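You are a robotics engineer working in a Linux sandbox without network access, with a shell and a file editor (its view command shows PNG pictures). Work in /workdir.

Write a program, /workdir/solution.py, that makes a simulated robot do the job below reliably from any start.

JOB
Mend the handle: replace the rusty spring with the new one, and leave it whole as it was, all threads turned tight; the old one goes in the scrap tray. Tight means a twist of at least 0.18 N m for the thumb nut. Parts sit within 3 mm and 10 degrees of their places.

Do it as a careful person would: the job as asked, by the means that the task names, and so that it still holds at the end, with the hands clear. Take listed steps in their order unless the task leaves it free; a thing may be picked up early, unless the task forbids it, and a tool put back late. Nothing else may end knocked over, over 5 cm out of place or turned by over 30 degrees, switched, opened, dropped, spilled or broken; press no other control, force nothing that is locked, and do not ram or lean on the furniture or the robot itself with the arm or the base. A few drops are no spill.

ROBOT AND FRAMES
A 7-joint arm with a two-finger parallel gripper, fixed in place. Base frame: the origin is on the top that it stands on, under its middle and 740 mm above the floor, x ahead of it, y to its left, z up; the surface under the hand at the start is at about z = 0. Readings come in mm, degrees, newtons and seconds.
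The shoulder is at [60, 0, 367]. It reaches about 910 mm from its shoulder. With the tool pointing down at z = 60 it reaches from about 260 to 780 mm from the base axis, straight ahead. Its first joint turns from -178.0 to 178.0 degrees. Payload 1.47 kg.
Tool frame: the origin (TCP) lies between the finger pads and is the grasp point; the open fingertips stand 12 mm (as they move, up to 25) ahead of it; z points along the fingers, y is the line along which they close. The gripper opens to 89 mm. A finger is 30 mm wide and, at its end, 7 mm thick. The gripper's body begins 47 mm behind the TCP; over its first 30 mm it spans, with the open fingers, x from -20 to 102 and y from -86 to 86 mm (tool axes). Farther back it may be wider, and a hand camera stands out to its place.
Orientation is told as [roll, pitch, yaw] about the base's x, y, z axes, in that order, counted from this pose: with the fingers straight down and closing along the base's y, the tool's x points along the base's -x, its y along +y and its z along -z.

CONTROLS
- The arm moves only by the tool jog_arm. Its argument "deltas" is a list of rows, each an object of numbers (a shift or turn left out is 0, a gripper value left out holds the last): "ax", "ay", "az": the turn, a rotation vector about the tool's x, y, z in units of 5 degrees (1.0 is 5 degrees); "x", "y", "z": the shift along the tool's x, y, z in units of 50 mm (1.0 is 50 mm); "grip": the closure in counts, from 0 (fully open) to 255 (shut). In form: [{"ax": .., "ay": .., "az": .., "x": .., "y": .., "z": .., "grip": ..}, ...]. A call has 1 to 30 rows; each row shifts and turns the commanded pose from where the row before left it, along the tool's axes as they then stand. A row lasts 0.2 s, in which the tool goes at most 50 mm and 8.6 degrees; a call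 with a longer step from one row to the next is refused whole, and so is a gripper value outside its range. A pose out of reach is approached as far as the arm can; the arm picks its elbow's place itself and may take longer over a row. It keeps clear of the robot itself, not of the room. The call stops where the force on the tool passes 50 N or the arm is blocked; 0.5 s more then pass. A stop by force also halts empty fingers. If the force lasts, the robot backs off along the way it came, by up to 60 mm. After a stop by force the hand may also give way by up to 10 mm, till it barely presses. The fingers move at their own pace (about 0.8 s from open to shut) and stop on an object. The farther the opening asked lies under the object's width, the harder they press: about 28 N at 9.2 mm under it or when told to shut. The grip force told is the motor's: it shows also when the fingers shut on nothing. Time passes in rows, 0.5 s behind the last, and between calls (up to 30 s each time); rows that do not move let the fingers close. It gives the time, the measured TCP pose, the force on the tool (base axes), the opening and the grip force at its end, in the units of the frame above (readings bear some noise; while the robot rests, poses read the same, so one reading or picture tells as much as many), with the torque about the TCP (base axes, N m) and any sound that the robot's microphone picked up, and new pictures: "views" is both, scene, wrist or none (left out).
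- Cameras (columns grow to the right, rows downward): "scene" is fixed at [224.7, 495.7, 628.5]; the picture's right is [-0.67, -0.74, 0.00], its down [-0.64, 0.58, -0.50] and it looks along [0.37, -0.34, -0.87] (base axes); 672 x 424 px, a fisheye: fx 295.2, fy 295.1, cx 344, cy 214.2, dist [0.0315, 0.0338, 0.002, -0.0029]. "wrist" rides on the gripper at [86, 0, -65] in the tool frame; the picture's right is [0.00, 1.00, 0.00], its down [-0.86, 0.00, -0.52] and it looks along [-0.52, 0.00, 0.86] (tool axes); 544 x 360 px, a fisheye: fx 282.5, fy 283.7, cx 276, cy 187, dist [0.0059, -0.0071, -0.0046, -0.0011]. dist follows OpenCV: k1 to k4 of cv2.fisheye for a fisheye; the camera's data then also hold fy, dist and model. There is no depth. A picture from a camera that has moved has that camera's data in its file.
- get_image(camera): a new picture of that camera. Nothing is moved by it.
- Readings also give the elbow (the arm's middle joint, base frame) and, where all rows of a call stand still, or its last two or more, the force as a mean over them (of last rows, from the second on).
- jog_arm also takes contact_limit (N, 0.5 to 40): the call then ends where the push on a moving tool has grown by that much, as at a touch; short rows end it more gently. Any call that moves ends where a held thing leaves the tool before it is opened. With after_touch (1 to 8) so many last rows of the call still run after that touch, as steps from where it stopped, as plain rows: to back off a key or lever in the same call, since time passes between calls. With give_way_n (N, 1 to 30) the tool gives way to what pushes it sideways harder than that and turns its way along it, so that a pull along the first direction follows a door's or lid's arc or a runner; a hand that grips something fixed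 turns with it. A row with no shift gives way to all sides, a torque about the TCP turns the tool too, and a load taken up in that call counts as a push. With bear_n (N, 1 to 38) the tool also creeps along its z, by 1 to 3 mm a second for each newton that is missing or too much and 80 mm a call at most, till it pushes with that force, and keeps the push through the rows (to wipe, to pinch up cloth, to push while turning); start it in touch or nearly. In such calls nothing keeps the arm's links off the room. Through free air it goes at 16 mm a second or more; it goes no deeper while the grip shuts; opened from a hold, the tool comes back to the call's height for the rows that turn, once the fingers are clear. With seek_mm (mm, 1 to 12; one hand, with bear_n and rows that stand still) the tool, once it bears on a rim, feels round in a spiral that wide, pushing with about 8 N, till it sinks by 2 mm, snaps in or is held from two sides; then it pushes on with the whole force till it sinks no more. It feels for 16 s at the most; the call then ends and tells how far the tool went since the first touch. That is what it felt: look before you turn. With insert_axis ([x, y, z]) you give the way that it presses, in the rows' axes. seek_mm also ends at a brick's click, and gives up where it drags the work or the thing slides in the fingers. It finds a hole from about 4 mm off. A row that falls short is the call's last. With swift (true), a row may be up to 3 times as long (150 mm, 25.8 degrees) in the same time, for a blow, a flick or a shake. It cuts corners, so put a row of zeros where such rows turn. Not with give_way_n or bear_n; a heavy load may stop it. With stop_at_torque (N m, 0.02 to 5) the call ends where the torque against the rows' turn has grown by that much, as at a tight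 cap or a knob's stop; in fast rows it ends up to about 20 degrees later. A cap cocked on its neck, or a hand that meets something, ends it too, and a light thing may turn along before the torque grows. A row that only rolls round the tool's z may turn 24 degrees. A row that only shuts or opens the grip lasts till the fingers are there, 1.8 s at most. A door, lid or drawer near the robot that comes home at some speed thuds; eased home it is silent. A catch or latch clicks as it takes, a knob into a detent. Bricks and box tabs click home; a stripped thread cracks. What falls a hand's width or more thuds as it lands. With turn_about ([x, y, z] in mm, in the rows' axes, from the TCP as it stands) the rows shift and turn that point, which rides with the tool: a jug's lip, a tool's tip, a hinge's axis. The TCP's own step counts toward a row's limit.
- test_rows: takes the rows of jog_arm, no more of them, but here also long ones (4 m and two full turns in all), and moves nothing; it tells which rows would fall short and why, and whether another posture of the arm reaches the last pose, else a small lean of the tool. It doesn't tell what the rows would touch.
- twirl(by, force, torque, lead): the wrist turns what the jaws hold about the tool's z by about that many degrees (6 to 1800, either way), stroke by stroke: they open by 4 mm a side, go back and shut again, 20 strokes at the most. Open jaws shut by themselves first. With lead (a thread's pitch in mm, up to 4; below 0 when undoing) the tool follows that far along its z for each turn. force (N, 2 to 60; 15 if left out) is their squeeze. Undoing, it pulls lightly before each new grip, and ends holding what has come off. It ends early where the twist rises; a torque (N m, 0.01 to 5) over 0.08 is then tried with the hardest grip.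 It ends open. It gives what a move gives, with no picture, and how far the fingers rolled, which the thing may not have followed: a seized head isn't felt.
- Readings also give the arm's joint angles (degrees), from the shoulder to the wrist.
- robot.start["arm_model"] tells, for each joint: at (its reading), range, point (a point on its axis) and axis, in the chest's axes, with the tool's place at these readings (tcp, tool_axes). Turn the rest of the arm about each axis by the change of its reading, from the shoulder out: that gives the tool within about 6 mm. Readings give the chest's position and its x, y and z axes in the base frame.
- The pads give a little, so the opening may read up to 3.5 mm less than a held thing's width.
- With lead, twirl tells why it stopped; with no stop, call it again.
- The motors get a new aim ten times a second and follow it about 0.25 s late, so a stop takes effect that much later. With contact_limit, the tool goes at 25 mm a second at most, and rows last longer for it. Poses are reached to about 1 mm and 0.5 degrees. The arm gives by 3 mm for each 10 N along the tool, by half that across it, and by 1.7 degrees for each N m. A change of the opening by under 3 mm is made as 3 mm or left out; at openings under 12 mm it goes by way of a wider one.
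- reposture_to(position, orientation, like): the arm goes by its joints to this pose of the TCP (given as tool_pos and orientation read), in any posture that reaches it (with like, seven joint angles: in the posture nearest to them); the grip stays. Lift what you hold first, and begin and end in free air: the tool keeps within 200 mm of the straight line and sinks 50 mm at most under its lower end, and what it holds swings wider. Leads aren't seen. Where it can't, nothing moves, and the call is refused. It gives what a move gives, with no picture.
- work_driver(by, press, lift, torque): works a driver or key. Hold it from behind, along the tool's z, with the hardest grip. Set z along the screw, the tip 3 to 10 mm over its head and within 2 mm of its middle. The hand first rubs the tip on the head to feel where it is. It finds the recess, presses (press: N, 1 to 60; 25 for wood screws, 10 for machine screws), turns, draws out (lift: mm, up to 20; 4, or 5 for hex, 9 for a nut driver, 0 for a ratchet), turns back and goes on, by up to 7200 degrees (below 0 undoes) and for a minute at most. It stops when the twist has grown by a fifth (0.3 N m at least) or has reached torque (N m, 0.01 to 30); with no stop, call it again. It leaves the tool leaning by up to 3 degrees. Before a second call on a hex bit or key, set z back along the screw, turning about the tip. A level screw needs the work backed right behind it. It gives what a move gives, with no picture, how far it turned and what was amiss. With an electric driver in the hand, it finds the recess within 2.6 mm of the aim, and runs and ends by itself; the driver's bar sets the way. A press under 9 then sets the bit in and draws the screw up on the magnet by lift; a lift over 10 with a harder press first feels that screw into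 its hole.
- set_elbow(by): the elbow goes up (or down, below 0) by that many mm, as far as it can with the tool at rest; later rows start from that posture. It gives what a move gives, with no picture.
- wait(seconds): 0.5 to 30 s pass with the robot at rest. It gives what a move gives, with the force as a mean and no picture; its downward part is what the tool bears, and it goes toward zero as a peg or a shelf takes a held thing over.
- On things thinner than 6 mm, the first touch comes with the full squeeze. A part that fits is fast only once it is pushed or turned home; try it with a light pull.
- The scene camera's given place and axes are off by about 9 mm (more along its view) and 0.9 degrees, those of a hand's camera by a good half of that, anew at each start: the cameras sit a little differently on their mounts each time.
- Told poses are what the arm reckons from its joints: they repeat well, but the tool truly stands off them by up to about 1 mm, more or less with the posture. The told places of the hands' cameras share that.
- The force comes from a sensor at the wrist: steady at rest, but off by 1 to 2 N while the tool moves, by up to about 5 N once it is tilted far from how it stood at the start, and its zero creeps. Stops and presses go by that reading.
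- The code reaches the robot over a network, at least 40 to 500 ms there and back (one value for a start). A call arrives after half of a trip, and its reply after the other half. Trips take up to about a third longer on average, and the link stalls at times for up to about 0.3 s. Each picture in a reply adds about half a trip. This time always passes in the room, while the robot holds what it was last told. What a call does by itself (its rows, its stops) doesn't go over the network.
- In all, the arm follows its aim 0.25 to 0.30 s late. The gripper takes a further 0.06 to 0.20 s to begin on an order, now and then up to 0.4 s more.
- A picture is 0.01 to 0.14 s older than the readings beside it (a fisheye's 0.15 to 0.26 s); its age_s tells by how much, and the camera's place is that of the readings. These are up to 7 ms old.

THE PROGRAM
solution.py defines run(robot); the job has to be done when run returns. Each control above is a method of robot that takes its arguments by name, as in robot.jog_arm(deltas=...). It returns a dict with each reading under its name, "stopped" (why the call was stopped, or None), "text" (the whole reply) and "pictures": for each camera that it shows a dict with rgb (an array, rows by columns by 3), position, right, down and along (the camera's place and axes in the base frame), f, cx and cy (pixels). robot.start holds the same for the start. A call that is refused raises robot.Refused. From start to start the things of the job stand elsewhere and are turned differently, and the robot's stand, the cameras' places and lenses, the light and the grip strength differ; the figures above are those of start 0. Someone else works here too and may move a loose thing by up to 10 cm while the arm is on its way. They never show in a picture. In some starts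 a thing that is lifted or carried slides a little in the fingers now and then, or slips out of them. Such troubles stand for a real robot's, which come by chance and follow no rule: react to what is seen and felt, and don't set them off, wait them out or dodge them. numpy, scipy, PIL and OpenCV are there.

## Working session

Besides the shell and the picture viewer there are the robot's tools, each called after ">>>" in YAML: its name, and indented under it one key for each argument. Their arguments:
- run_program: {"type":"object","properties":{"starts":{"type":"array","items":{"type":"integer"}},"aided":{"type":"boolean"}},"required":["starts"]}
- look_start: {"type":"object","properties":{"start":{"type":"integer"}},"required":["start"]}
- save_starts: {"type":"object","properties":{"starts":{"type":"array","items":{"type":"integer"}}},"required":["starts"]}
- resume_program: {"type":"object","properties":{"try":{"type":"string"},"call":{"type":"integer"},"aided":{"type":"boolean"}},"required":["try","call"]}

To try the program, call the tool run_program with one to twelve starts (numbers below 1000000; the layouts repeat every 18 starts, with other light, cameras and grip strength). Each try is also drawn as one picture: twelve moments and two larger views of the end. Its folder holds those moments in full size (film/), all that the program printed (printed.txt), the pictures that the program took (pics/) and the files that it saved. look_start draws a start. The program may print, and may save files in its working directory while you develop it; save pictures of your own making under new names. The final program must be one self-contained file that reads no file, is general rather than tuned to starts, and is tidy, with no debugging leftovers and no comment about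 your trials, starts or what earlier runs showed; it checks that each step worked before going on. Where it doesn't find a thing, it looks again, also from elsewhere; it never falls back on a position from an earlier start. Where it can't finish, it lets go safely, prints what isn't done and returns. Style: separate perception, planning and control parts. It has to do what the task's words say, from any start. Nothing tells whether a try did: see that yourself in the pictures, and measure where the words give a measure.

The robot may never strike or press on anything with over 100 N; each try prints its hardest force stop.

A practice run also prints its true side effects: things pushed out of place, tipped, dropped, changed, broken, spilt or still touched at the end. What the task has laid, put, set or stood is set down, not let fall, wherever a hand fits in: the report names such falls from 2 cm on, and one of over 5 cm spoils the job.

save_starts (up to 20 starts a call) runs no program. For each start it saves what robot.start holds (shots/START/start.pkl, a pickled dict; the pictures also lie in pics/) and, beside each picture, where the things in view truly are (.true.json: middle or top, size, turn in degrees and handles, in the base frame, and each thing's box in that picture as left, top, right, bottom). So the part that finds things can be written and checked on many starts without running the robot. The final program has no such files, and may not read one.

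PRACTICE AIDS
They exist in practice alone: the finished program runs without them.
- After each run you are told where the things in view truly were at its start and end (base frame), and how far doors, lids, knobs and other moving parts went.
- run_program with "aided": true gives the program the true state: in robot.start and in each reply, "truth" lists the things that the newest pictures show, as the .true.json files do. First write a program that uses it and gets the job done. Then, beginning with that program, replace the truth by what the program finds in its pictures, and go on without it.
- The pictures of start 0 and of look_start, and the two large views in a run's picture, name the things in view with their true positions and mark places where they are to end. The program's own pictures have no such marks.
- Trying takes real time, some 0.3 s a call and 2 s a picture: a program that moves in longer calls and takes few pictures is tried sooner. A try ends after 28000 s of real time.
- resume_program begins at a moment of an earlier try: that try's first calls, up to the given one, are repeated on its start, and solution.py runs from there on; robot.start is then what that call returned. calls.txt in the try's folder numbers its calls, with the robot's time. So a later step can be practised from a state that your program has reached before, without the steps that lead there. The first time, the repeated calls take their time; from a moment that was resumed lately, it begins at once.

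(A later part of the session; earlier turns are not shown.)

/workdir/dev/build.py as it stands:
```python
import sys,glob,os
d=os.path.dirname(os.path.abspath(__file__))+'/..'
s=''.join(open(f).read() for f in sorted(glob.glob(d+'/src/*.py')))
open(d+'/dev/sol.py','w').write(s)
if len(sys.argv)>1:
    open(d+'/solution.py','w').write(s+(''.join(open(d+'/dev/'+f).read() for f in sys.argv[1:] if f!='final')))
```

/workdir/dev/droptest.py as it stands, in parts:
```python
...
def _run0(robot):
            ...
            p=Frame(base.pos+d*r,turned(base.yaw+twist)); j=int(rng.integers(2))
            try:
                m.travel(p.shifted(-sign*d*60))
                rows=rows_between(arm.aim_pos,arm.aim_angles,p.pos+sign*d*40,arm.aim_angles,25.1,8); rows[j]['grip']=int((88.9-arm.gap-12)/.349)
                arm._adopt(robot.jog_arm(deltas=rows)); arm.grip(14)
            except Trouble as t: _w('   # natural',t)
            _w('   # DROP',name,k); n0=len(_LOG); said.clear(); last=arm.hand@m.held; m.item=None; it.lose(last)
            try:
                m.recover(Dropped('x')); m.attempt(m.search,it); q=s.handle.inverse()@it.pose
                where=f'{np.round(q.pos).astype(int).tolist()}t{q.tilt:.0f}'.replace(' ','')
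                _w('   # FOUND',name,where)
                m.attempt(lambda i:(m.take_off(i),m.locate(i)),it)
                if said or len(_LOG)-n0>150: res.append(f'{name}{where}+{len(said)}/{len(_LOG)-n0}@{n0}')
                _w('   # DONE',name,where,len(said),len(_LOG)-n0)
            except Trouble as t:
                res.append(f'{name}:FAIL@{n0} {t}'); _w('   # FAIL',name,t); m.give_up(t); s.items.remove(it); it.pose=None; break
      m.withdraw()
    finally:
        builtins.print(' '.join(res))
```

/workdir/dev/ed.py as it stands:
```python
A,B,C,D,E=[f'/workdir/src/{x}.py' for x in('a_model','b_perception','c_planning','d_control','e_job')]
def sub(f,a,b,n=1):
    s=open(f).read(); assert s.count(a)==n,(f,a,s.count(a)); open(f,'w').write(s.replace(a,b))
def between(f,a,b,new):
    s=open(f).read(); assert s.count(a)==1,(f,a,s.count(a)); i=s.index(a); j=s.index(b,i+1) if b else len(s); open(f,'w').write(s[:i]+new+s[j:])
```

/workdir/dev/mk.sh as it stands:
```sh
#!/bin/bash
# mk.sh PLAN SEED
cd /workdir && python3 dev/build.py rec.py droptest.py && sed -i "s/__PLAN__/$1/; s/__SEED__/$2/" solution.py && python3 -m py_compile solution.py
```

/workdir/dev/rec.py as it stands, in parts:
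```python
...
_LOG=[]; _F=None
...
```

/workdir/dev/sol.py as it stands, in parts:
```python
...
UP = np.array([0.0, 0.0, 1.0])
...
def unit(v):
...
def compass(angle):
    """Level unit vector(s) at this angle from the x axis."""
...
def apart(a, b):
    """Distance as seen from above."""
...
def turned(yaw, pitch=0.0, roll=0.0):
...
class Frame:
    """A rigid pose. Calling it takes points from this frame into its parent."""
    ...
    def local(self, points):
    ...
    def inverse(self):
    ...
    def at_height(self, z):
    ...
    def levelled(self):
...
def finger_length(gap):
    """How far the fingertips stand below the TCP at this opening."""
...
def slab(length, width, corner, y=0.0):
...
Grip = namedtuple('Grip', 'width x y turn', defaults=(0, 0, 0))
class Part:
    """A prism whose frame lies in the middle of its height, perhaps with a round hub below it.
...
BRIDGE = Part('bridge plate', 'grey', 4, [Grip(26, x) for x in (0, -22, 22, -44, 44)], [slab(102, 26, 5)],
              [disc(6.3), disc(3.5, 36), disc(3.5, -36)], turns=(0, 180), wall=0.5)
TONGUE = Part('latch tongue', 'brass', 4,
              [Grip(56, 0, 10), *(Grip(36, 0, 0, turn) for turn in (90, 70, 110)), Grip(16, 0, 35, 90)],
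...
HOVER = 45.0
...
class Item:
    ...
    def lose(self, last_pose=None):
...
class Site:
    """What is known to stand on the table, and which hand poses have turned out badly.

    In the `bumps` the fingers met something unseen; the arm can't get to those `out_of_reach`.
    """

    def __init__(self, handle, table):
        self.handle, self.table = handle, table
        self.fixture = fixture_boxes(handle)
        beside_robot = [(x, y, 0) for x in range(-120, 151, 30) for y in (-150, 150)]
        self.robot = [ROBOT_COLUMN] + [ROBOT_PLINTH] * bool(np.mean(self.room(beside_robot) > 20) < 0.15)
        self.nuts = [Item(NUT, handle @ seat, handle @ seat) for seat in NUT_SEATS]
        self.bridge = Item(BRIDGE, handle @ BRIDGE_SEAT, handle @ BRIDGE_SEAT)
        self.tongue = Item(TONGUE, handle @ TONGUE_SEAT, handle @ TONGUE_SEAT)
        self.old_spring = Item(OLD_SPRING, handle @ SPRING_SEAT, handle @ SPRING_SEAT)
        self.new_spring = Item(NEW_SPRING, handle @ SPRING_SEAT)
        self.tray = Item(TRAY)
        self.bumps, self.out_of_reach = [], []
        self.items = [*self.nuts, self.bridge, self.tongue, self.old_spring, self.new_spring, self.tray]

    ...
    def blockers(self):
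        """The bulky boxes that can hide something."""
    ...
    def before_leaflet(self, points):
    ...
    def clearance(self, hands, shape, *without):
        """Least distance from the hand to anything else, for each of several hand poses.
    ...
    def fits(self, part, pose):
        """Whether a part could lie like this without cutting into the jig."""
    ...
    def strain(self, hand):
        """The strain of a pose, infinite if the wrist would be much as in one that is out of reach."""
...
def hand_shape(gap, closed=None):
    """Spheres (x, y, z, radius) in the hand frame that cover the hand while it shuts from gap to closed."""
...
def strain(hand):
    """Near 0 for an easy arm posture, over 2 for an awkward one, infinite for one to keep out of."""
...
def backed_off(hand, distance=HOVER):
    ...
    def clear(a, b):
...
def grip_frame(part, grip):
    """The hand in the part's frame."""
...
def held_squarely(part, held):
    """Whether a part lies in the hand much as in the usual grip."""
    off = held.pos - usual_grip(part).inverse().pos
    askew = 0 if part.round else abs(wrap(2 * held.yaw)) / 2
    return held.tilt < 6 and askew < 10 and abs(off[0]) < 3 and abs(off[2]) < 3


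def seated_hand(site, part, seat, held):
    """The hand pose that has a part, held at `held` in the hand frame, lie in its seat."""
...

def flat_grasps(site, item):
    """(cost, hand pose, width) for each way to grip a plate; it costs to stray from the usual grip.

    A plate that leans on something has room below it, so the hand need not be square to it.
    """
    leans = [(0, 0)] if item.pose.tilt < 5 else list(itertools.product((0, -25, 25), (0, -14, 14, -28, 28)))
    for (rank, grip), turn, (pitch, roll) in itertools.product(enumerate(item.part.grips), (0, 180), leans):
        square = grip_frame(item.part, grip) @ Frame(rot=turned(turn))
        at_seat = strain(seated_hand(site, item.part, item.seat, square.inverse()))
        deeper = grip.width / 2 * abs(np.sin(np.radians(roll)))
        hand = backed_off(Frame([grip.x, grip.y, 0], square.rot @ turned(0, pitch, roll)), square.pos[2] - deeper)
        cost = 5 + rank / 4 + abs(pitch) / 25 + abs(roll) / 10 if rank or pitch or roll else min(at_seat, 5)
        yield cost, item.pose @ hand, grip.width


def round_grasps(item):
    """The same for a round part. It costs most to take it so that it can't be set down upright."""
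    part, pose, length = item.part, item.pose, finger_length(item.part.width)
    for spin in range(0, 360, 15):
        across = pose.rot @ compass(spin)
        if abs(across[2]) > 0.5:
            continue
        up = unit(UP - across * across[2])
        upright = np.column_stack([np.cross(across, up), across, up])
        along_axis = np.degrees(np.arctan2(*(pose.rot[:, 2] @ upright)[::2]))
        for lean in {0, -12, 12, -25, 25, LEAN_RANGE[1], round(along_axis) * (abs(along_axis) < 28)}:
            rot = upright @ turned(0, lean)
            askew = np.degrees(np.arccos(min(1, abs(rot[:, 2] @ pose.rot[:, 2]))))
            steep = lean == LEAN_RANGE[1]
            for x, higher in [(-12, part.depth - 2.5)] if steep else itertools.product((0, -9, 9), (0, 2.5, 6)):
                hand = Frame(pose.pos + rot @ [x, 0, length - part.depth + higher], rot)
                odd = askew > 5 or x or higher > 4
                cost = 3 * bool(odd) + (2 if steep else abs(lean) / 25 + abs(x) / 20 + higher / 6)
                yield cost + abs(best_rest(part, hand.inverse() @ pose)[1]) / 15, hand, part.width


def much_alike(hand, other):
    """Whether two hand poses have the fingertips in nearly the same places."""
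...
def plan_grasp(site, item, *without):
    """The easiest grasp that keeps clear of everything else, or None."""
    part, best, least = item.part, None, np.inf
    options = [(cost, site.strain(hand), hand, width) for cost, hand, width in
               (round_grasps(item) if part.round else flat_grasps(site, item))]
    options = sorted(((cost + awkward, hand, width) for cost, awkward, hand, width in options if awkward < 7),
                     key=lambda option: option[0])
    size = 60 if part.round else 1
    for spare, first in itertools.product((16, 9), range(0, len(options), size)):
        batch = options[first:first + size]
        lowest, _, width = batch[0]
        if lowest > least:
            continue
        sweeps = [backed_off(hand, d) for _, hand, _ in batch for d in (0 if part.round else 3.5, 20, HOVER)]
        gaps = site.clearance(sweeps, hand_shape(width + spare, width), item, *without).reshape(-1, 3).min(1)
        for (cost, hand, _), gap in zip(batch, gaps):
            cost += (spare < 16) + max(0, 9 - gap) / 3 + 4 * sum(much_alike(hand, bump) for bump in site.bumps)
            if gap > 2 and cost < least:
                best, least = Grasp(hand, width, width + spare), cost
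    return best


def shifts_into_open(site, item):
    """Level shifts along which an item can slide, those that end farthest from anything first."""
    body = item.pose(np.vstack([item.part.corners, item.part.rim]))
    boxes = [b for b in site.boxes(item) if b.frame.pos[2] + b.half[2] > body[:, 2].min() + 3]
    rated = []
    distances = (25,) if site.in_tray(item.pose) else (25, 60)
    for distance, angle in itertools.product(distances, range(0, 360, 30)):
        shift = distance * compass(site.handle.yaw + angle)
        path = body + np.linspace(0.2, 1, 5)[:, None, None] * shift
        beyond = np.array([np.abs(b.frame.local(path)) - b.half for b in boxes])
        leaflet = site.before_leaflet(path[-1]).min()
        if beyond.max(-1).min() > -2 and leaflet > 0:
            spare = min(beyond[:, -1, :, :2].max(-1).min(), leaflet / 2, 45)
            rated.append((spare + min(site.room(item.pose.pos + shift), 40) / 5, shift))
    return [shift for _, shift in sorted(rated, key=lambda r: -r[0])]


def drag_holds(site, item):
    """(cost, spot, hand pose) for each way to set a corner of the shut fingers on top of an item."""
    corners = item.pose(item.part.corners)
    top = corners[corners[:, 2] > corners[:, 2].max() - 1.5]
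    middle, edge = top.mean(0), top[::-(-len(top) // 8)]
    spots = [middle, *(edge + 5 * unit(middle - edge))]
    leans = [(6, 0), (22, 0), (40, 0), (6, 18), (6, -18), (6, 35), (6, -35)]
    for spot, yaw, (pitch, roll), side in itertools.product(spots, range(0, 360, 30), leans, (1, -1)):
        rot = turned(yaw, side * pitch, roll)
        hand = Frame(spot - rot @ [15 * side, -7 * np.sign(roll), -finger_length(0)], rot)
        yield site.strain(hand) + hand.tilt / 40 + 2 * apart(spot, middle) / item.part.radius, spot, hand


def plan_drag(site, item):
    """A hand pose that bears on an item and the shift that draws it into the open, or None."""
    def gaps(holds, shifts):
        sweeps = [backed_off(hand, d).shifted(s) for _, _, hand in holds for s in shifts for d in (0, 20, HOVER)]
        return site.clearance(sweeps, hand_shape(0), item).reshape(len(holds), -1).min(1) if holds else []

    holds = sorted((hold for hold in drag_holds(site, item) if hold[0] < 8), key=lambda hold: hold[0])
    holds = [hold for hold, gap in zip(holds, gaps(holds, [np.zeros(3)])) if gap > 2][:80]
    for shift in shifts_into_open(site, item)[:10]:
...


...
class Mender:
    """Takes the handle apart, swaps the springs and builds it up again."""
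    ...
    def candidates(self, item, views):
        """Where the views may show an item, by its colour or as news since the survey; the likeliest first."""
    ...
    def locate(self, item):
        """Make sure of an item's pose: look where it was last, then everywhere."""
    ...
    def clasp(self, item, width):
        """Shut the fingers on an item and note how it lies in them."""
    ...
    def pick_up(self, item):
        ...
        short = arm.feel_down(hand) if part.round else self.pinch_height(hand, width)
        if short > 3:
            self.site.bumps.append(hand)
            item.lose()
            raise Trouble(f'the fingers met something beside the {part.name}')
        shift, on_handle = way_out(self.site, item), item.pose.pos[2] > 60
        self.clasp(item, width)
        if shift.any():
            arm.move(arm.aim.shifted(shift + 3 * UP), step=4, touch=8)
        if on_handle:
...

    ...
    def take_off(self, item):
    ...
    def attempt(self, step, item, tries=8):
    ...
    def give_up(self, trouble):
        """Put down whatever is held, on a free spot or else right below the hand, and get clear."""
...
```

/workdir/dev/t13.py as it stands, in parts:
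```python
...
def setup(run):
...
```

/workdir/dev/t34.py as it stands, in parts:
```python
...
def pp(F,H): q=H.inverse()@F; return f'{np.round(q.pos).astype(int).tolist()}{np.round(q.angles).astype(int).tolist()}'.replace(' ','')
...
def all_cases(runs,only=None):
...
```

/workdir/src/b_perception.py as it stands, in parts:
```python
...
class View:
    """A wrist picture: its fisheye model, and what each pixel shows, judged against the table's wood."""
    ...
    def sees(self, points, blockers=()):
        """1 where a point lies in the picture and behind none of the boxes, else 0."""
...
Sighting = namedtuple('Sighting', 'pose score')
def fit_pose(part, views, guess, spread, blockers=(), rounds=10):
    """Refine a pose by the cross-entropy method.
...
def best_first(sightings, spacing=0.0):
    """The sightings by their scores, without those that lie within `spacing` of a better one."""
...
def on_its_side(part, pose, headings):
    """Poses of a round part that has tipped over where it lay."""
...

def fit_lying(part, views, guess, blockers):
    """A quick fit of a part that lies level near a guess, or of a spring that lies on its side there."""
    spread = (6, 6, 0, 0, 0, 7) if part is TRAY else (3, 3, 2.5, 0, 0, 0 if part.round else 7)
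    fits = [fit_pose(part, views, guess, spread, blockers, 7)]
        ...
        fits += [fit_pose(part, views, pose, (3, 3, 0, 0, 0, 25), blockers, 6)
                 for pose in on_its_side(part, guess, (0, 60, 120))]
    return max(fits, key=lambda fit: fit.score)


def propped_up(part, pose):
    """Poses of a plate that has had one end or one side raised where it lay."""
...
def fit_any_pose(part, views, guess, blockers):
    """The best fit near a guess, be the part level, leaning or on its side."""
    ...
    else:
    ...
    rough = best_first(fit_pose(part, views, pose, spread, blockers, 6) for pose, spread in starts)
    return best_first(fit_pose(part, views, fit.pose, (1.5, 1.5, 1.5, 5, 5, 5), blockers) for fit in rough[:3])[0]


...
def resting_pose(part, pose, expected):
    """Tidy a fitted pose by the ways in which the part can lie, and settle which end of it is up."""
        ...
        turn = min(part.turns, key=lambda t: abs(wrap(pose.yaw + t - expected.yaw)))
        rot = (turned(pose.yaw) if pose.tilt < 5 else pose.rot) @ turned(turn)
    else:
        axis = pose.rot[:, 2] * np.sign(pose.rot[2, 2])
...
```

View /tmp/a.png

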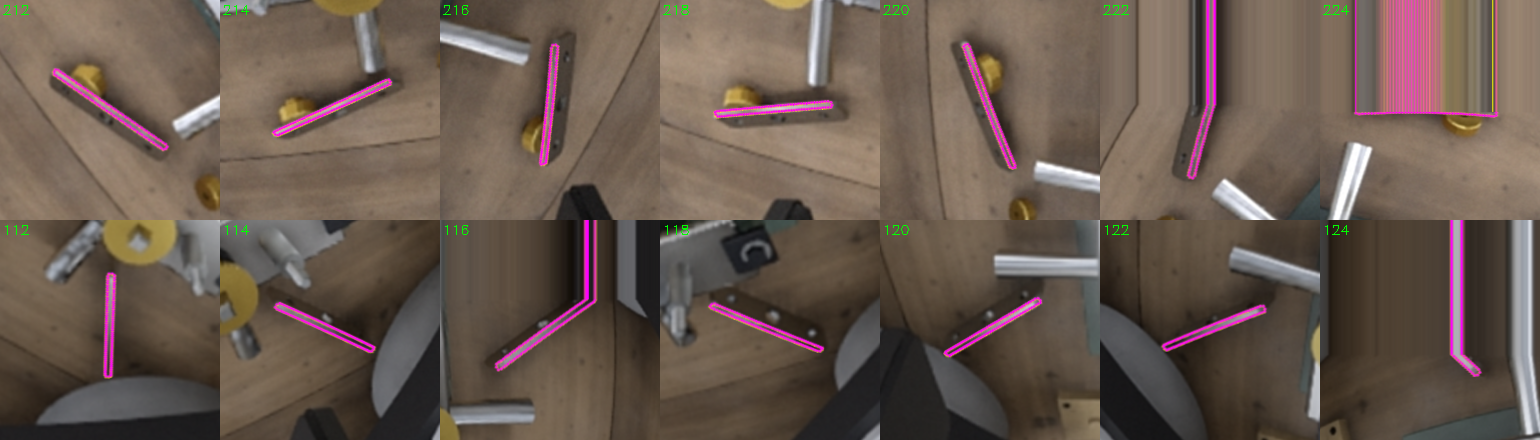

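```bash
cd /workdir/dev && cat > e8.py <<'EOF'
from ed import *
sub(A,"TONGUE = Part('latch tongue'","BRIDGE_EDGE = Part('long edge of the bridge plate', 'grey', 0.5, [Grip(4)], [slab(96, 4.4, 1)], turns=(0, 180))\nTONGUE = Part('latch tongue'")
sub(B,'''def fit_lying(part, views, guess, blockers):
    """A quick fit of a part that lies level near a guess, or of a spring that lies on its side there."""
''','''def fit_bridge_on_edge(views, guess, blockers):
    """Standing on its edge the bridge plate mirrors the table, and only its upper edge is clear to see."""
    starts = [(guess.levelled() @ Frame([0, y, 0])).at_height(z) for y in (-8, 0, 8) for z in (18, 25)]
    rough = best_first(fit_pose(BRIDGE_EDGE, views, pose, (6, 4, 3, 0, 0, 5), blockers, 8) for pose in starts)[0]
    edge = fit_pose(BRIDGE_EDGE, views, rough.pose, (3, 1, 1, 0, 0, 1), blockers)
    plate = edge.pose @ Frame(-BRIDGE.width / 2 * UP, turned(0, 0, 90))
    return Sighting(plate, (edge.score - 0.08) * (13 < edge.pose.pos[2] < 37))


def fit_lying(part, views, guess, blockers):
    """A quick fit of a part that lies level near a guess, or of one that stands on its side there."""
''')
sub(B,'''                 for pose in on_its_side(part, guess, (0, 60, 120))]
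    return max(fits, key=lambda fit: fit.score)
''','''                 for pose in on_its_side(part, guess, (0, 60, 120))]
    if part is BRIDGE and fits[0].score < 0.4 and guess.pos[2] < 20:
        fits.append(fit_bridge_on_edge(views, guess, blockers))
    return best_first(fits)[0]
''')
sub(B,'''    return best_first(fit_pose(part, views, fit.pose, (1.5, 1.5, 1.5, 5, 5, 5), blockers) for fit in rough[:3])[0]
''','''    fits = best_first(fit_pose(part, views, fit.pose, (1.5, 1.5, 1.5, 5, 5, 5), blockers) for fit in rough[:3])
    if part is BRIDGE and fits[0].score < 0.6 and guess.pos[2] < 30:
        fits.append(fit_bridge_on_edge(views, guess, blockers))
    return best_first(fits)[0]
''')
sub(B,'''        rot = (turned(pose.yaw) if pose.tilt < 5 else pose.rot) @ turned(turn)
''','''        level = np.ptp(pose(part.rim)[:, 2]) < 4 or pose.tilt < 6 and pose.pos[2] < part.stand + 2
        rot = (turned(pose.yaw) if level else pose.rot) @ turned(turn)
''')
between(C,"def flat_grasps(site, item):","def round_grasps(item):",'''def deep_holds(part, square, width):
    """(cost, hand pose) for variants of the grip that is square to a leaning plate.

    There is room below such a plate, so the fingers go deeper, and they may stand plumb or lean.
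    """
    length, up = finger_length(width), UP @ square.rot
    middle = square((part.depth - length) * UP)
    plumb = np.degrees([np.arctan2(up[0], up[2]), -np.arcsin(up[1])])
    leans = [plumb] * bool(np.abs(plumb).max() < 30) + list(itertools.product((0, -25, 25), (0, -14, 14, -28, 28)))
    for (pitch, roll), deeper in itertools.product(leans, (6, 2)):
        depth = part.depth + width / 2 * abs(np.sin(np.radians(roll))) + deeper
        hand = backed_off(Frame(middle, square.rot @ turned(0, pitch, roll)), length - depth)
        if hand.tilt < 1:
            hand = hand.at_height(max(hand.pos[2], length))
        yield abs(pitch) / 50 + abs(roll) / 14 + hand.tilt / 15 + (6 - deeper) / 2, hand


def flat_grasps(site, item):
    """(cost, hand pose, width) for each way to grip a plate; it costs to stray from the usual grip."""
    for (rank, grip), turn in itertools.product(enumerate(item.part.grips), (0, 180)):
        hand = grip_frame(item.part, grip) @ Frame(rot=turned(turn))
        if item.pose.tilt < 1:
            at_seat = strain(seated_hand(site, item.part, item.seat, hand.inverse()))
            yield (5 + rank / 4 if rank else min(at_seat, 5)), item.pose @ hand, grip.width
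        else:
            for cost, variant in deep_holds(item.part, item.pose @ hand, grip.width):
                yield cost + rank / 4, variant, grip.width


''')
sub(C,"    size = 60 if part.round else 1\n","    size, lowest_sweep = (60, 0) if part.round else (1, 3.5 if item.pose.tilt < 1 else 1)\n")
sub(C,"for d in (0 if part.round else 3.5, 20, HOVER)]","for d in (lowest_sweep, 20, HOVER)]")
sub(C,'''        lowest, _, width = batch[0]
        if lowest > least:''','''        cheapest, _, width = batch[0]
        if cheapest > least:''')
sub(C,'''            cost += (spare < 16) + max(0, 9 - gap) / 3 + 4 * sum(much_alike(hand, bump) for bump in site.bumps)
            if gap > 2 and cost < least:''','''            failures = sum(much_alike(hand, other) for other in site.failed_grasps)
            cost += (spare < 16) + max(0, 9 - gap) / 3 + 4 * failures
            if gap > 2 and failures < 2 and cost < least:''')
sub(C,"    In the `bumps` the fingers met something unseen; the arm can't get to those `out_of_reach`.","    In `failed_grasps` the fingers met something unseen or missed; the arm can't get to those `out_of_reach`.")
sub(C,"self.bumps, self.out_of_reach = [], []","self.failed_grasps, self.out_of_reach = [], []")
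sub(C,"    return held.tilt < 6 and askew < 10","    return held.tilt < (6 if part.round else 2) and askew < 10")
sub(C,'''    """Level shifts along which an item can slide, those that end farthest from anything first."""
''','''    """Level shifts along which an item can slide, or a plate on its edge topple; the roomiest first."""
''')
sub(C,'''        shift = distance * compass(site.handle.yaw + angle)
        path = body''','''        shift = distance * compass(site.handle.yaw + angle)
        if not item.part.round and item.pose.tilt > 70 and abs(unit(shift) @ item.pose.rot[:, 2]) < 0.6:
            continue
        path = body''')
sub(E,'''        if short > 3:
            self.site.bumps.append(hand)
            item.lose()
''','''        self.site.failed_grasps.append(hand)
        if short > 3:
            item.lose()
''')
sub(E,'''        self.clasp(item, width)
        if shift.any():''','''        self.clasp(item, width)
        self.site.failed_grasps.clear()
        if shift.any():''')
EOF
python3 e8.py && python3 build.py && grep -n "bumps" ../src/*.py; cat > t38.py <<'EOF'
from t34 import *
import sys
for c,L,mount,site,it,pos in all_cases(sys.argv[2:],sys.argv[1].split(',')):
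    H=site.handle; looks=setup(c['run'])[3]
    m=Mender.__new__(Mender); m.site=site; m.surveyed=[View(L[i][2],mount) for i,n in looks if 'survey' in n][-10:-3]
    V=[View(L[i][2],mount) for i,_ in c['looks'][3:10]]
    if 'inspect' in c['looks'][3][1] or len(V)<7: continue
    t=time.time(); cs=m.candidates(it,V); t=time.time()-t
    hit=[k for k,s in enumerate(cs) if apart(s.pose.pos,pos)<22]
    line=f"{c['run'][4:]} {c['name']} {np.round(H.local(pos))} rank {hit[:1]} {[round(float(s.score),2) for s in cs[:3]]} {t:.0f}s"
    if hit:
        W=sorted([v for v in V if v.sees(pos[None],site.blockers())[0]],key=lambda v:np.linalg.norm(v.camera.pos-pos))[:4]
        f=fit_any_pose(it.part,W,cs[hit[0]].pose,site.blockers()); line+=f' any {pp(f.pose,H)} {f.score:.2f} {site.fits(it.part,f.pose)}'
        it.pose=resting_pose(it.part,f.pose,it.last_pose); t=time.time(); g=plan_grasp(site,it); d=plan_drag(site,it)
        line+=f"\n     grasp {g and (pp(g.hand,H),g.width,g.gap)} drag {d and (pp(d.hand,H),np.round(d.shift@H.rot))} {time.time()-t:.1f}s"
    print(line,flush=True)
EOF
python3 t38.py FAIL 028_start{0,1,2,3,5,6}
```

```text
start0 bridge [ 53. -56.   8.] rank [0] [1.25, 1.01, 0.76] 17s any [55,-56,8][131,-6,-4] 0.76 True
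     grasp None drag None 0.6s
start0 tongue [-59. -57.   7.] rank [0] [1.44, 0.82, 0.73] 8s any [-54,-67,4][21,-2,11] 0.87 True
     grasp ('[-54,-67,25][92,0,0]', 36, 52) drag ('[-75,-51,40][-75,-6,35]', array([ 12., -22.,   0.])) 0.5s
start1 bridge [ 56. -83.   6.] rank [0] [1.35, 0.67, 0.57] 15s any [57,-83,7][111,-5,-4] 0.82 True
     grasp ('[57,-83,25][111,0,0]', 26, 42) drag ('[59,-59,38][-30,-6,35]', array([ 30., -52.,   0.])) 0.6s
start2 bridge [ -33. -135.   10.] rank [0] [1.0, 0.74, 0.68] 21s any [-37,-127,3][21,0,90] 0.55 True
     grasp None drag ('[-22,-126,42][0,-6,0]', array([ 30., -52.,   0.])) 0.7s
start2 tongue [ 98. -61.   5.] rank [0] [1.53, 0.72, 0.64] 8s any [89,-56,6][-115,16,-5] 0.91 True
     grasp ('[121,-71,25][-25,0,0]', 16, 32) drag ('[92,-54,39][-90,-6,0]', array([ 30., -52.,   0.])) 0.6s
start3 bridge [-52.  82.   2.] rank [0] [1.42, 0.67, 0.59] 13s any [-51,82,2][-8,0,3] 0.78 True
     grasp None drag ('[-107,83,30][-30,6,0]', array([25.,  0.,  0.])) 0.5s
start5 bridge [  58. -108.   13.] rank [0] [1.03, 0.62, 0.56] 18s any [56,-105,12][125,0,90] 0.74 True
     grasp None drag None 0.5s
start5 tongue [-17.  62.   6.] rank [0] [1.41, 0.88, 0.77] 8s any [-13,70,6][145,3,8] 0.84 True
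     grasp None drag ('[-28,53,38][-105,6,18]', array([22., 12.,  0.])) 1.2s
start6 bridge [ 38. -50.  22.] rank [0] [0.95, 0.59, 0.54] 21s any [39,-50,22][-11,23,2] 0.66 True
     grasp None drag ('[-6,-50,69][90,6,0]', array([ 52., -30.,   0.])) 0.8s
```

```bash
cd /workdir/dev && cat > t39.py <<'EOF'
from t34 import *
for c,L,mount,site,it,pos in all_cases(['028_start0','028_start5'],['FAIL']):
    if c['name']!='bridge': continue
    H=site.handle
    it.pose=H@(Frame([55,-56,8],turned(131,-6,-4)) if c['run'][-1]=='0' else Frame([56,-105,12],turned(125,0,90)))
    print(c['run'],H.pos,H.yaw,len(site.robot),it.pose.pos.round())
    print(' shifts',[np.round(s@H.rot)[:2].tolist() for s in shifts_into_open(site,it)])
    hs=[h for h in drag_holds(site,it)]; ok=[h for h in hs if h[0]<8]; print(' holds',len(hs),len(ok),sum(site.clearance([h[2]],hand_shape(0),it)[0]>2 for h in ok[::5])*5)
    print(' spots',np.unique(np.round(H.local([h[1] for h in hs])),axis=0).tolist())
    if c['run'][-1]=='0':
        for cost,h,w in flat_grasps(site,it):
            if h.tilt<1 and cost<2.5: print('  ',pp(h,H),round(cost,1),round(strain(h),1),site.clearance([backed_off(h,d) for d in (1,20,45)],hand_shape(42,26),it).round(1))
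EOF
python3 t39.py
```

```text
028_start0 [439.4  40.1   0. ] -135.1 1 [361.  41.   8.]
 shifts [[30.0, -52.0], [-0.0, -60.0], [52.0, -30.0], [-0.0, -25.0], [-30.0, -52.0], [-52.0, -30.0], [12.0, -22.0], [-13.0, -22.0], [-22.0, -12.0], [22.0, -13.0], [-25.0, 0.0], [-60.0, 0.0], [-22.0, 13.0]]
 holds 672 612 0
 spots [[25.0, -17.0, 15.0], [28.0, -16.0, 15.0], [29.0, -18.0, 15.0], [32.0, -16.0, 15.0]]
   [55,-56,25][131,0,0] 0.4 inf [0.  0.  1.1]
   [55,-56,28][131,0,0] 2.4 inf [0.  0.  1.1]
   [55,-56,25][-49,0,0] 0.4 1.1 [-20.  -15.7   1.1]
   [55,-56,28][-49,0,0] 2.4 1.1 [-20.  -11.2   1.1]
   [69,-73,25][131,0,0] 0.7 inf [ 0.   9.9 17.7]
   [69,-73,25][-49,0,0] 0.7 1.4 [-20.  -11.3  17.7]
   [41,-39,27][131,0,0] 0.9 inf [-16.5   0.    0. ]
   [41,-39,27][-49,0,0] 0.9 0.9 [-20. -18.   0.]
   [84,-89,25][131,0,0] 1.2 inf [ 4.  31.8 35.3]
   [84,-89,25][-49,0,0] 1.2 2.1 [-8.2 -1.6 35.3]
   [26,-23,29][131,0,0] 1.4 inf [-17. -17.   0.]
   [26,-23,29][-49,0,0] 1.4 0.7 [-20. -17.   0.]
028_start5 [299.2 -30.7   0. ] -135.1 1 [185.   4.  12.]
 shifts []
 holds 1344 399 30
 spots [[32.0, -68.0, 24.0], [35.0, -79.0, 25.0], [50.0, -94.0, 25.0], [54.0, -103.0, 25.0], [61.0, -110.0, 25.0], [65.0, -121.0, 25.0], [79.0, -135.0, 25.0]]
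```

```bash
cd /workdir/dev && cat > e9.py <<'EOF'
from ed import *
sub(C,'''        path = body + np.linspace(0.2, 1, 5)[:, None, None] * shift
        beyond = np.array([np.abs(b.frame.local(path)) - b.half for b in boxes])
        leaflet = site.before_leaflet(path[-1]).min()
        if beyond.max(-1).min() > -2 and leaflet > 0:
''','''        path = body + np.linspace(0, 1, 6)[:, None, None] * shift
        beyond = np.array([np.abs(b.frame.local(path)) - b.half for b in boxes])
        gaps, leaflet = beyond.max(-1).min(-1), site.before_leaflet(path[-1]).min()
        if (gaps > np.minimum(gaps[:, :1], 0) - 2).all() and leaflet > 0:
''')
between(C,"def drag_holds(site, item):","def plan_drag(",'''def drag_holds(site, item):
    """(cost, spot, hand pose) for each way to set a corner of the shut fingers on top of an item."""
    part, pose = item.part, item.pose
    corners = pose(part.corners)
    if part.round or pose.tilt > 35:
        top, normal = corners[corners[:, 2] > corners[:, 2].max() - 1.5], UP
    else:
        top, normal = corners[part.corners[:, 2] > 0], pose.rot[:, 2]
    middle, edge = top.mean(0), top[::-(-len(top) // 8)]
    spots = [middle, *(edge + 5 * unit(middle - edge))]
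    tips = np.array([[x, y, -finger_length(0)] for x in (-15, 15) for y in (-7, 7)])
    leans = [(6, 0), (22, 0), (40, 0), (6, 18), (6, -18), (6, 35), (6, -35)]
    for spot, yaw, (pitch, roll), side in itertools.product(spots, range(0, 360, 30), leans, (1, -1)):
        rot = turned(yaw, side * pitch, roll)
        hand = Frame(spot - rot @ [15 * side, -7 * np.sign(roll), -finger_length(0)], rot)
        if ((hand(tips) - spot) @ normal).min() > -1.5:
            yield site.strain(hand) + hand.tilt / 40 + 2 * apart(spot, middle) / part.radius, spot, hand


''')
EOF
python3 e9.py && python3 build.py && python3 t38.py FAIL 028_start{0,5,6} | grep grasp
```

```text
     grasp None drag ('[66,-61,36][-15,-6,18]', array([ 30., -52.,   0.])) 0.9s
     grasp ('[-54,-67,25][92,0,0]', 36, 52) drag ('[-55,-66,37][-45,-6,18]', array([ 12., -22.,   0.])) 0.5s
     grasp None drag ('[34,-88,53][75,6,-18]', array([13., 22.,  0.])) 0.6s
     grasp None drag ('[-21,59,36][45,22,0]', array([22., 12.,  0.])) 1.2s
     grasp None drag ('[46,-60,50][120,6,18]', array([ 52., -30.,   0.])) 1.0s
```

```bash
cd /workdir/dev && python3 - <<'EOF'
from ed import *
f='/workdir/dev/droptest.py'
sub(f,"m.attempt(m.search,it); q=","m.attempt(lambda i:None,it,2); q=")
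sub(f,"m.attempt(lambda i:(m.take_off(i),m.locate(i)),it)","m.attempt(lambda i:(m.take_off(i),m.locate(i)),it,5)")
sub(f,"m.give_up(t); s.items.remove(it); it.pose=None; break","""m.give_up(t)
                ts=[x for l in _LOG[-120:] if l[2].get('pictures') for x in l[2].get('truth') or [] if x['name']==it.part.name]
                it.pose=Frame(ts[-1]['centre'],turned(ts[-1]['yaw'])) if ts and name!='nut' else Frame([2000,0,0]); break""")
sub(f,"if said or len(_LOG)-n0>150:","if said:")
EOF
./mk.sh "[('bridge',7),('tongue',5)]" 0
```

```text
(no output)
```

>>> run_program:
  starts: [0,1,2,3,5,6]
  aided: true

```text
start 0: the program ran to its end; ended at 2552 s after 1030 calls; force stops 1, the hardest at 153 N; side effects: none; picture: runs/029_start0/film.png
truly, at the start (base frame, mm): new spring middle [494.0, 161.0, 8.0], turned -41.0 degrees; latch tongue middle [448.0, 33.0, 87.0], turned -135.0 degrees; bridge plate middle [441.0, 40.0, 92.0], turned -135.0 degrees; thumb nut middle [466.0, 66.0, 102.0], turned -135.0 degrees; thumb nut middle [415.0, 15.0, 102.0], turned -135.0 degrees; handle scrap top [561.0, 210.0, 4.0], turned -132.0 degrees; handle leaflet middle [563.0, -108.0, 133.0], turned -134.0 degrees; scrap tray middle [561.0, 210.0, 12.0], turned -132.0 degrees
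truly, at the end (base frame, mm): spring seat middle [440.0, 40.0, 65.0], turned -135.0 degrees; new spring middle [496.0, 161.0, 8.0], turned -39.0 degrees; latch tongue middle [328.0, 41.0, 2.0], turned -56.0 degrees; bridge plate middle [500.0, 16.0, 13.0], turned 42.0 degrees; thumb nut middle [441.0, 267.0, 8.0], turned 43.0 degrees; thumb nut middle [413.0, 178.0, 8.0], turned -114.0 degrees; rusty spring middle [440.0, 40.0, 77.0], turned -135.0 degrees; handle scrap top [561.0, 210.0, 4.0], turned -132.0 degrees; handle leaflet middle [564.0, -109.0, 133.0], turned -134.0 degrees; scrap tray middle [561.0, 210.0, 12.0], turned -132.0 degrees; green lock lever middle [98.0, -228.0, 23.0], turned -135.0 degrees; blue lock lever middle [140.0, -270.0, 23.0], turned -135.0 degrees; red lock lever middle [183.0, -313.0, 23.0], turned -135.0 degrees
bridge:FAIL@573 a call was refused: it found no way there; nothing moved

start 1: the program ran to its end; ended at 3609 s after 1271 calls; force stops 1, the hardest at 58 N; side effects: none; picture: runs/029_start1/film.png
truly, at the start (base frame, mm): spring seat middle [340.0, -183.0, 65.0], turned 180.0 degrees; new spring middle [168.0, -247.0, 8.0], turned -31.0 degrees; latch tongue middle [340.0, -193.0, 87.0], turned 180.0 degrees; bridge plate middle [340.0, -183.0, 92.0], turned -180.0 degrees; thumb nut middle [376.0, -183.0, 102.0], turned -180.0 degrees; thumb nut middle [304.0, -183.0, 102.0], turned -180.0 degrees; rusty spring middle [340.0, -183.0, 77.0], turned 180.0 degrees; handle scrap top [545.0, -148.0, 4.0], turned -177.0 degrees; scrap tray middle [545.0, -148.0, 12.0], turned -177.0 degrees
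truly, at the end (base frame, mm): spring seat middle [340.0, -182.0, 65.0], turned -175.0 degrees; new spring middle [168.0, -247.0, 8.0], turned -31.0 degrees; latch tongue middle [230.0, -258.0, 2.0], turned 114.0 degrees; bridge plate middle [375.0, -107.0, 32.0], turned -167.0 degrees; thumb nut middle [519.0, -22.0, 8.0], turned 2.0 degrees; thumb nut middle [476.0, -29.0, 8.0], turned 174.0 degrees; rusty spring middle [339.0, -181.0, 77.0], turned 174.0 degrees; handle scrap top [550.0, -145.0, 4.0], turned -175.0 degrees; handle leaflet middle [218.0, -428.0, 133.0], turned -170.0 degrees; red lock lever middle [-92.0, -251.0, 23.0], turned -180.0 degrees; blue lock lever middle [-92.0, -190.0, 23.0], turned 180.0 degrees; green lock lever middle [-92.0, -130.0, 23.0], turned 180.0 degrees; scrap tray middle [550.0, -145.0, 12.0], turned -175.0 degrees
bridge:FAIL@477 the bridge plate was not found tongue[82,-49,7]t18+1/206@800

start 2: the program ran to its end; ended at 3109 s after 1485 calls; force stops 0; side effects: none; picture: runs/029_start2/film.png
truly, at the start (base frame, mm): new spring middle [322.0, 250.0, 8.0], turned -151.0 degrees; latch tongue middle [293.0, 390.0, 87.0], turned -90.0 degrees; bridge plate middle [283.0, 390.0, 92.0], turned -90.0 degrees; thumb nut middle [283.0, 426.0, 102.0], turned -90.0 degrees; thumb nut middle [283.0, 354.0, 102.0], turned -90.0 degrees; handle scrap top [248.0, 595.0, 4.0], turned -87.0 degrees; handle leaflet middle [530.0, 475.0, 133.0], turned -81.0 degrees
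truly, at the end (base frame, mm): spring seat middle [283.0, 389.0, 65.0], turned -93.0 degrees; new spring middle [322.0, 250.0, 8.0], turned -151.0 degrees; latch tongue middle [114.0, 554.0, 2.0], turned 92.0 degrees; bridge plate middle [137.0, 424.0, 2.0], turned -145.0 degrees; thumb nut middle [116.0, 315.0, 8.0], turned -102.0 degrees; thumb nut middle [142.0, 460.0, 8.0], turned -138.0 degrees; rusty spring middle [281.0, 389.0, 77.0], turned -50.0 degrees; handle scrap top [248.0, 595.0, 4.0], turned -87.0 degrees; scrap tray middle [248.0, 595.0, 12.0], turned -87.0 degrees

start 3: the program ran to its end; ended at 2912 s after 1141 calls; force stops 0; side effects: none; picture: runs/029_start3/film.png
truly, at the start (base frame, mm): spring seat middle [490.0, -283.0, 65.0], turned 180.0 degrees; new spring middle [535.0, -337.0, 8.0], turned 91.0 degrees; latch tongue middle [490.0, -293.0, 87.0], turned 180.0 degrees; bridge plate middle [490.0, -283.0, 92.0], turned -180.0 degrees; thumb nut middle [526.0, -283.0, 102.0], turned -180.0 degrees; thumb nut middle [454.0, -283.0, 102.0], turned -180.0 degrees; handle scrap top [695.0, -248.0, 4.0], turned -177.0 degrees; handle leaflet middle [466.0, -486.0, 133.0], turned 179.0 degrees; scrap tray middle [695.0, -248.0, 12.0], turned -177.0 degrees
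truly, at the end (base frame, mm): spring seat middle [491.0, -283.0, 65.0], turned 175.0 degrees; new spring middle [530.0, -340.0, 8.0], turned 60.0 degrees; latch tongue middle [469.0, -283.0, 76.0], turned -119.0 degrees; bridge plate middle [518.0, -364.0, 2.0], turned 163.0 degrees; thumb nut middle [430.0, -183.0, 8.0], turned -2.0 degrees; thumb nut middle [551.0, -163.0, 8.0], turned 179.0 degrees; rusty spring middle [493.0, -283.0, 77.0], turned -180.0 degrees; handle scrap top [695.0, -248.0, 4.0], turned -177.0 degrees; scrap tray middle [695.0, -248.0, 12.0], turned -177.0 degrees; handle leaflet middle [466.0, -486.0, 133.0], turned 179.0 degrees
bridge:GRABFAIL@368 tongue:FAIL@499 the latch tongue was not found

start 5: the program ran to its end; ended at 2726 s after 1118 calls; force stops 0; side effects: none; picture: runs/029_start5/film.png
truly, at the start (base frame, mm): new spring middle [295.0, 84.0, 8.0], turned -152.0 degrees; latch tongue middle [306.0, -38.0, 87.0], turned -135.0 degrees; bridge plate middle [299.0, -30.0, 92.0], turned -135.0 degrees; thumb nut middle [325.0, -5.0, 102.0], turned -135.0 degrees; thumb nut middle [274.0, -56.0, 102.0], turned -135.0 degrees; handle scrap top [419.0, 139.0, 4.0], turned -132.0 degrees; handle leaflet middle [476.0, -160.0, 133.0], turned -134.0 degrees; scrap tray middle [419.0, 139.0, 12.0], turned -132.0 degrees
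truly, at the end (base frame, mm): spring seat middle [299.0, -30.0, 65.0], turned -135.0 degrees; new spring middle [298.0, 83.0, 8.0], turned -151.0 degrees; latch tongue middle [152.0, 1.0, 2.0], turned 169.0 degrees; bridge plate middle [314.0, 380.0, 2.0], turned 45.0 degrees; thumb nut middle [328.0, 252.0, 8.0], turned -134.0 degrees; thumb nut middle [288.0, 187.0, 8.0], turned 74.0 degrees; rusty spring middle [299.0, -30.0, 77.0], turned -135.0 degrees; handle scrap top [420.0, 140.0, 4.0], turned -132.0 degrees; handle leaflet middle [477.0, -161.0, 133.0], turned -134.0 degrees; scrap tray middle [420.0, 140.0, 12.0], turned -132.0 degrees
tongue:GRABFAIL@1086

start 6: the program ran to its end; ended at 3078 s after 1160 calls; force stops 0; side effects: none; picture: runs/029_start6/film.png
truly, at the start (base frame, mm): spring seat middle [510.0, 183.0, 65.0], turned 0.0 degrees; new spring middle [484.0, 215.0, 16.0], turned -13.0 degrees; latch tongue middle [510.0, 193.0, 87.0], turned 0.0 degrees; bridge plate middle [510.0, 183.0, 92.0], turned 0.0 degrees; thumb nut middle [474.0, 183.0, 102.0], turned 0.0 degrees; thumb nut middle [546.0, 183.0, 102.0], turned 0.0 degrees; rusty spring middle [510.0, 183.0, 77.0], turned 0.0 degrees; handle scrap top [305.0, 148.0, 4.0], turned 3.0 degrees; scrap tray middle [305.0, 148.0, 12.0], turned 3.0 degrees; handle leaflet middle [516.0, 433.0, 133.0], turned -1.0 degrees
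truly, at the end (base frame, mm): spring seat middle [509.0, 182.0, 65.0], turned -2.0 degrees; new spring middle [484.0, 215.0, 16.0], turned -13.0 degrees; latch tongue middle [568.0, 67.0, 2.0], turned 21.0 degrees; bridge plate middle [438.0, 124.0, 2.0], turned -3.0 degrees; thumb nut middle [440.0, -26.0, 8.0], turned -65.0 degrees; thumb nut middle [721.0, 5.0, 8.0], turned -178.0 degrees; rusty spring middle [507.0, 182.0, 77.0], turned -3.0 degrees; handle scrap top [303.0, 147.0, 4.0], turned 3.0 degrees; scrap tray middle [303.0, 147.0, 12.0], turned 3.0 degrees; handle leaflet middle [516.0, 433.0, 133.0], turned -1.0 degrees; green lock lever middle [942.0, 130.0, 23.0], turned 0.0 degrees
tongue[21,4,84]t29+3/113@705
```

```bash
cd /workdir && cp dev/solution_v5.py solution.py; for s in 0 1 2 3 5 6; do echo "== $s"; grep -h "# DONE\|# FAIL\|# natural" runs/029_start$s/trace.txt | cut -c6-70 | sed 's/DONE //' | tr '\n' ';'; echo; done; grep -n "passed\|blocked" runs/029_start*/trace.txt | cut -c1-330
```

```text
== 0
bridge [-29,-219,2]t0 0 34;bridge [58,-133,2]t0 0 34;bridge [42,-70,21]t21 0 51;bridge [-119,-78,2]t0 0 34;bridge [-44,-93,2]t0 0 34;FAIL bridge a call was refused: it found no way there; nothing mo;tongue [142,75,2]t0 0 34;tongue [-130,38,4]t7 0 50;natural the part slipped out of the fingers;tongue [-115,-260,2]t0 0 33;tongue [-115,-115,2]t0 0 34;tongue [69,-78,2]t0 0 34;
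== 1
bridge [38,-100,2]t0 0 34;bridge [12,114,2]t0 0 40;bridge [-104,-96,2]t0 0 34;bridge [-96,-90,2]t0 0 34;bridge [-39,-76,21]t21 0 51;FAIL bridge the bridge plate was not found;tongue [82,-49,7]t18 1 206;tongue [-133,8,2]t0 0 34;tongue [-131,50,2]t0 0 34;tongue [-143,125,2]t0 0 34;tongue [119,79,2]t0 0 34;
== 2
bridge [61,-59,6]t17 0 93;bridge [-37,-108,2]t0 0 34;bridge [7,-114,2]t0 0 34;bridge [53,-95,2]t0 0 34;bridge [50,-60,8]t10 0 51;bridge [-81,-106,2]t0 0 34;bridge [-34,-145,2]t0 0 34;tongue [11,84,2]t0 0 34;tongue [-63,-65,2]t0 0 34;tongue [52,-101,2]t0 0 34;tongue [-74,70,2]t0 0 35;tongue [-56,-14,67]t13 0 57;
== 3
bridge [-28,81,2]t0 0 34;tongue [122,-44,2]t0 0 34;FAIL tongue the latch tongue was not found;
== 5
natural the arm did not reach its pose;bridge [-121,-32,4]t7 0 79;bridge [-39,-69,22]t26 0 54;bridge [-28,69,2]t0 0 34;bridge [-96,-120,2]t0 0 36;bridge [-1,83,2]t0 0 34;bridge [35,108,2]t0 0 34;bridge [-51,128,9]t90 0 82;natural the arm did not reach its pose;tongue [-24,-113,2]t0 0 36;tongue [-59,-157,2]t0 0 34;natural the arm did not reach its pose;tongue [91,-121,2]t0 0 36;
== 6
bridge [-57,130,2]t0 0 34;bridge [-61,-147,2]t0 0 34;bridge [-39,-63,21]t23 0 51;bridge [-46,-117,2]t0 0 34;bridge [110,85,2]t0 0 34;bridge [93,-59,2]t0 0 35;bridge [-72,-58,2]t0 0 35;tongue [43,-74,2]t0 0 35;tongue [21,4,84]t29 3 113;tongue [-115,19,7]t8 0 107;tongue [-120,-7,2]t0 0 34;tongue [61,-126,2]t0 0 34;
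runs/029_start0/trace.txt:816:439 grab/fetch/pick_up/hover_over/find_grasp/drag/move t1329 [451.4, 160.7, 29.3] [0.1, -6.1, -89.8] F [0.7, -0.2, 0.2] g 0.0 j [-1, 34, 21, 131, -46, 25, -31]  stopped in row 1: the force on the tool passed its limit at 153 N (the readings are from after the stop); the commanded pose is now the mea
runs/029_start0/trace.txt:817:   # SAID bridge plate: the arm was stopped: stopped in row 1: the force on the tool passed its limit at 153 N (the readings are from after the stop); the commanded pose is now the measured one
runs/029_start1/trace.txt:2161:1022 grab/fetch/pick_up/rise/move t3090 [248.6, -65.5, 22.3] [-0.2, 0.3, 126.4] F [-0.2, -0.4, -0.8] g 56.0 j [3, 26, -32, 174, -38, -22, 65]  stopped in row 1: the force on the tool passed its limit at 58 N (the readings are from after the stop); the commanded pose is now the measured one
runs/029_start1/trace.txt:2162:   # SAID latch tongue: the arm was stopped: stopped in row 1: the force on the tool passed its limit at 58 N (the readings are from after the stop); the commanded pose is now the measured one
```

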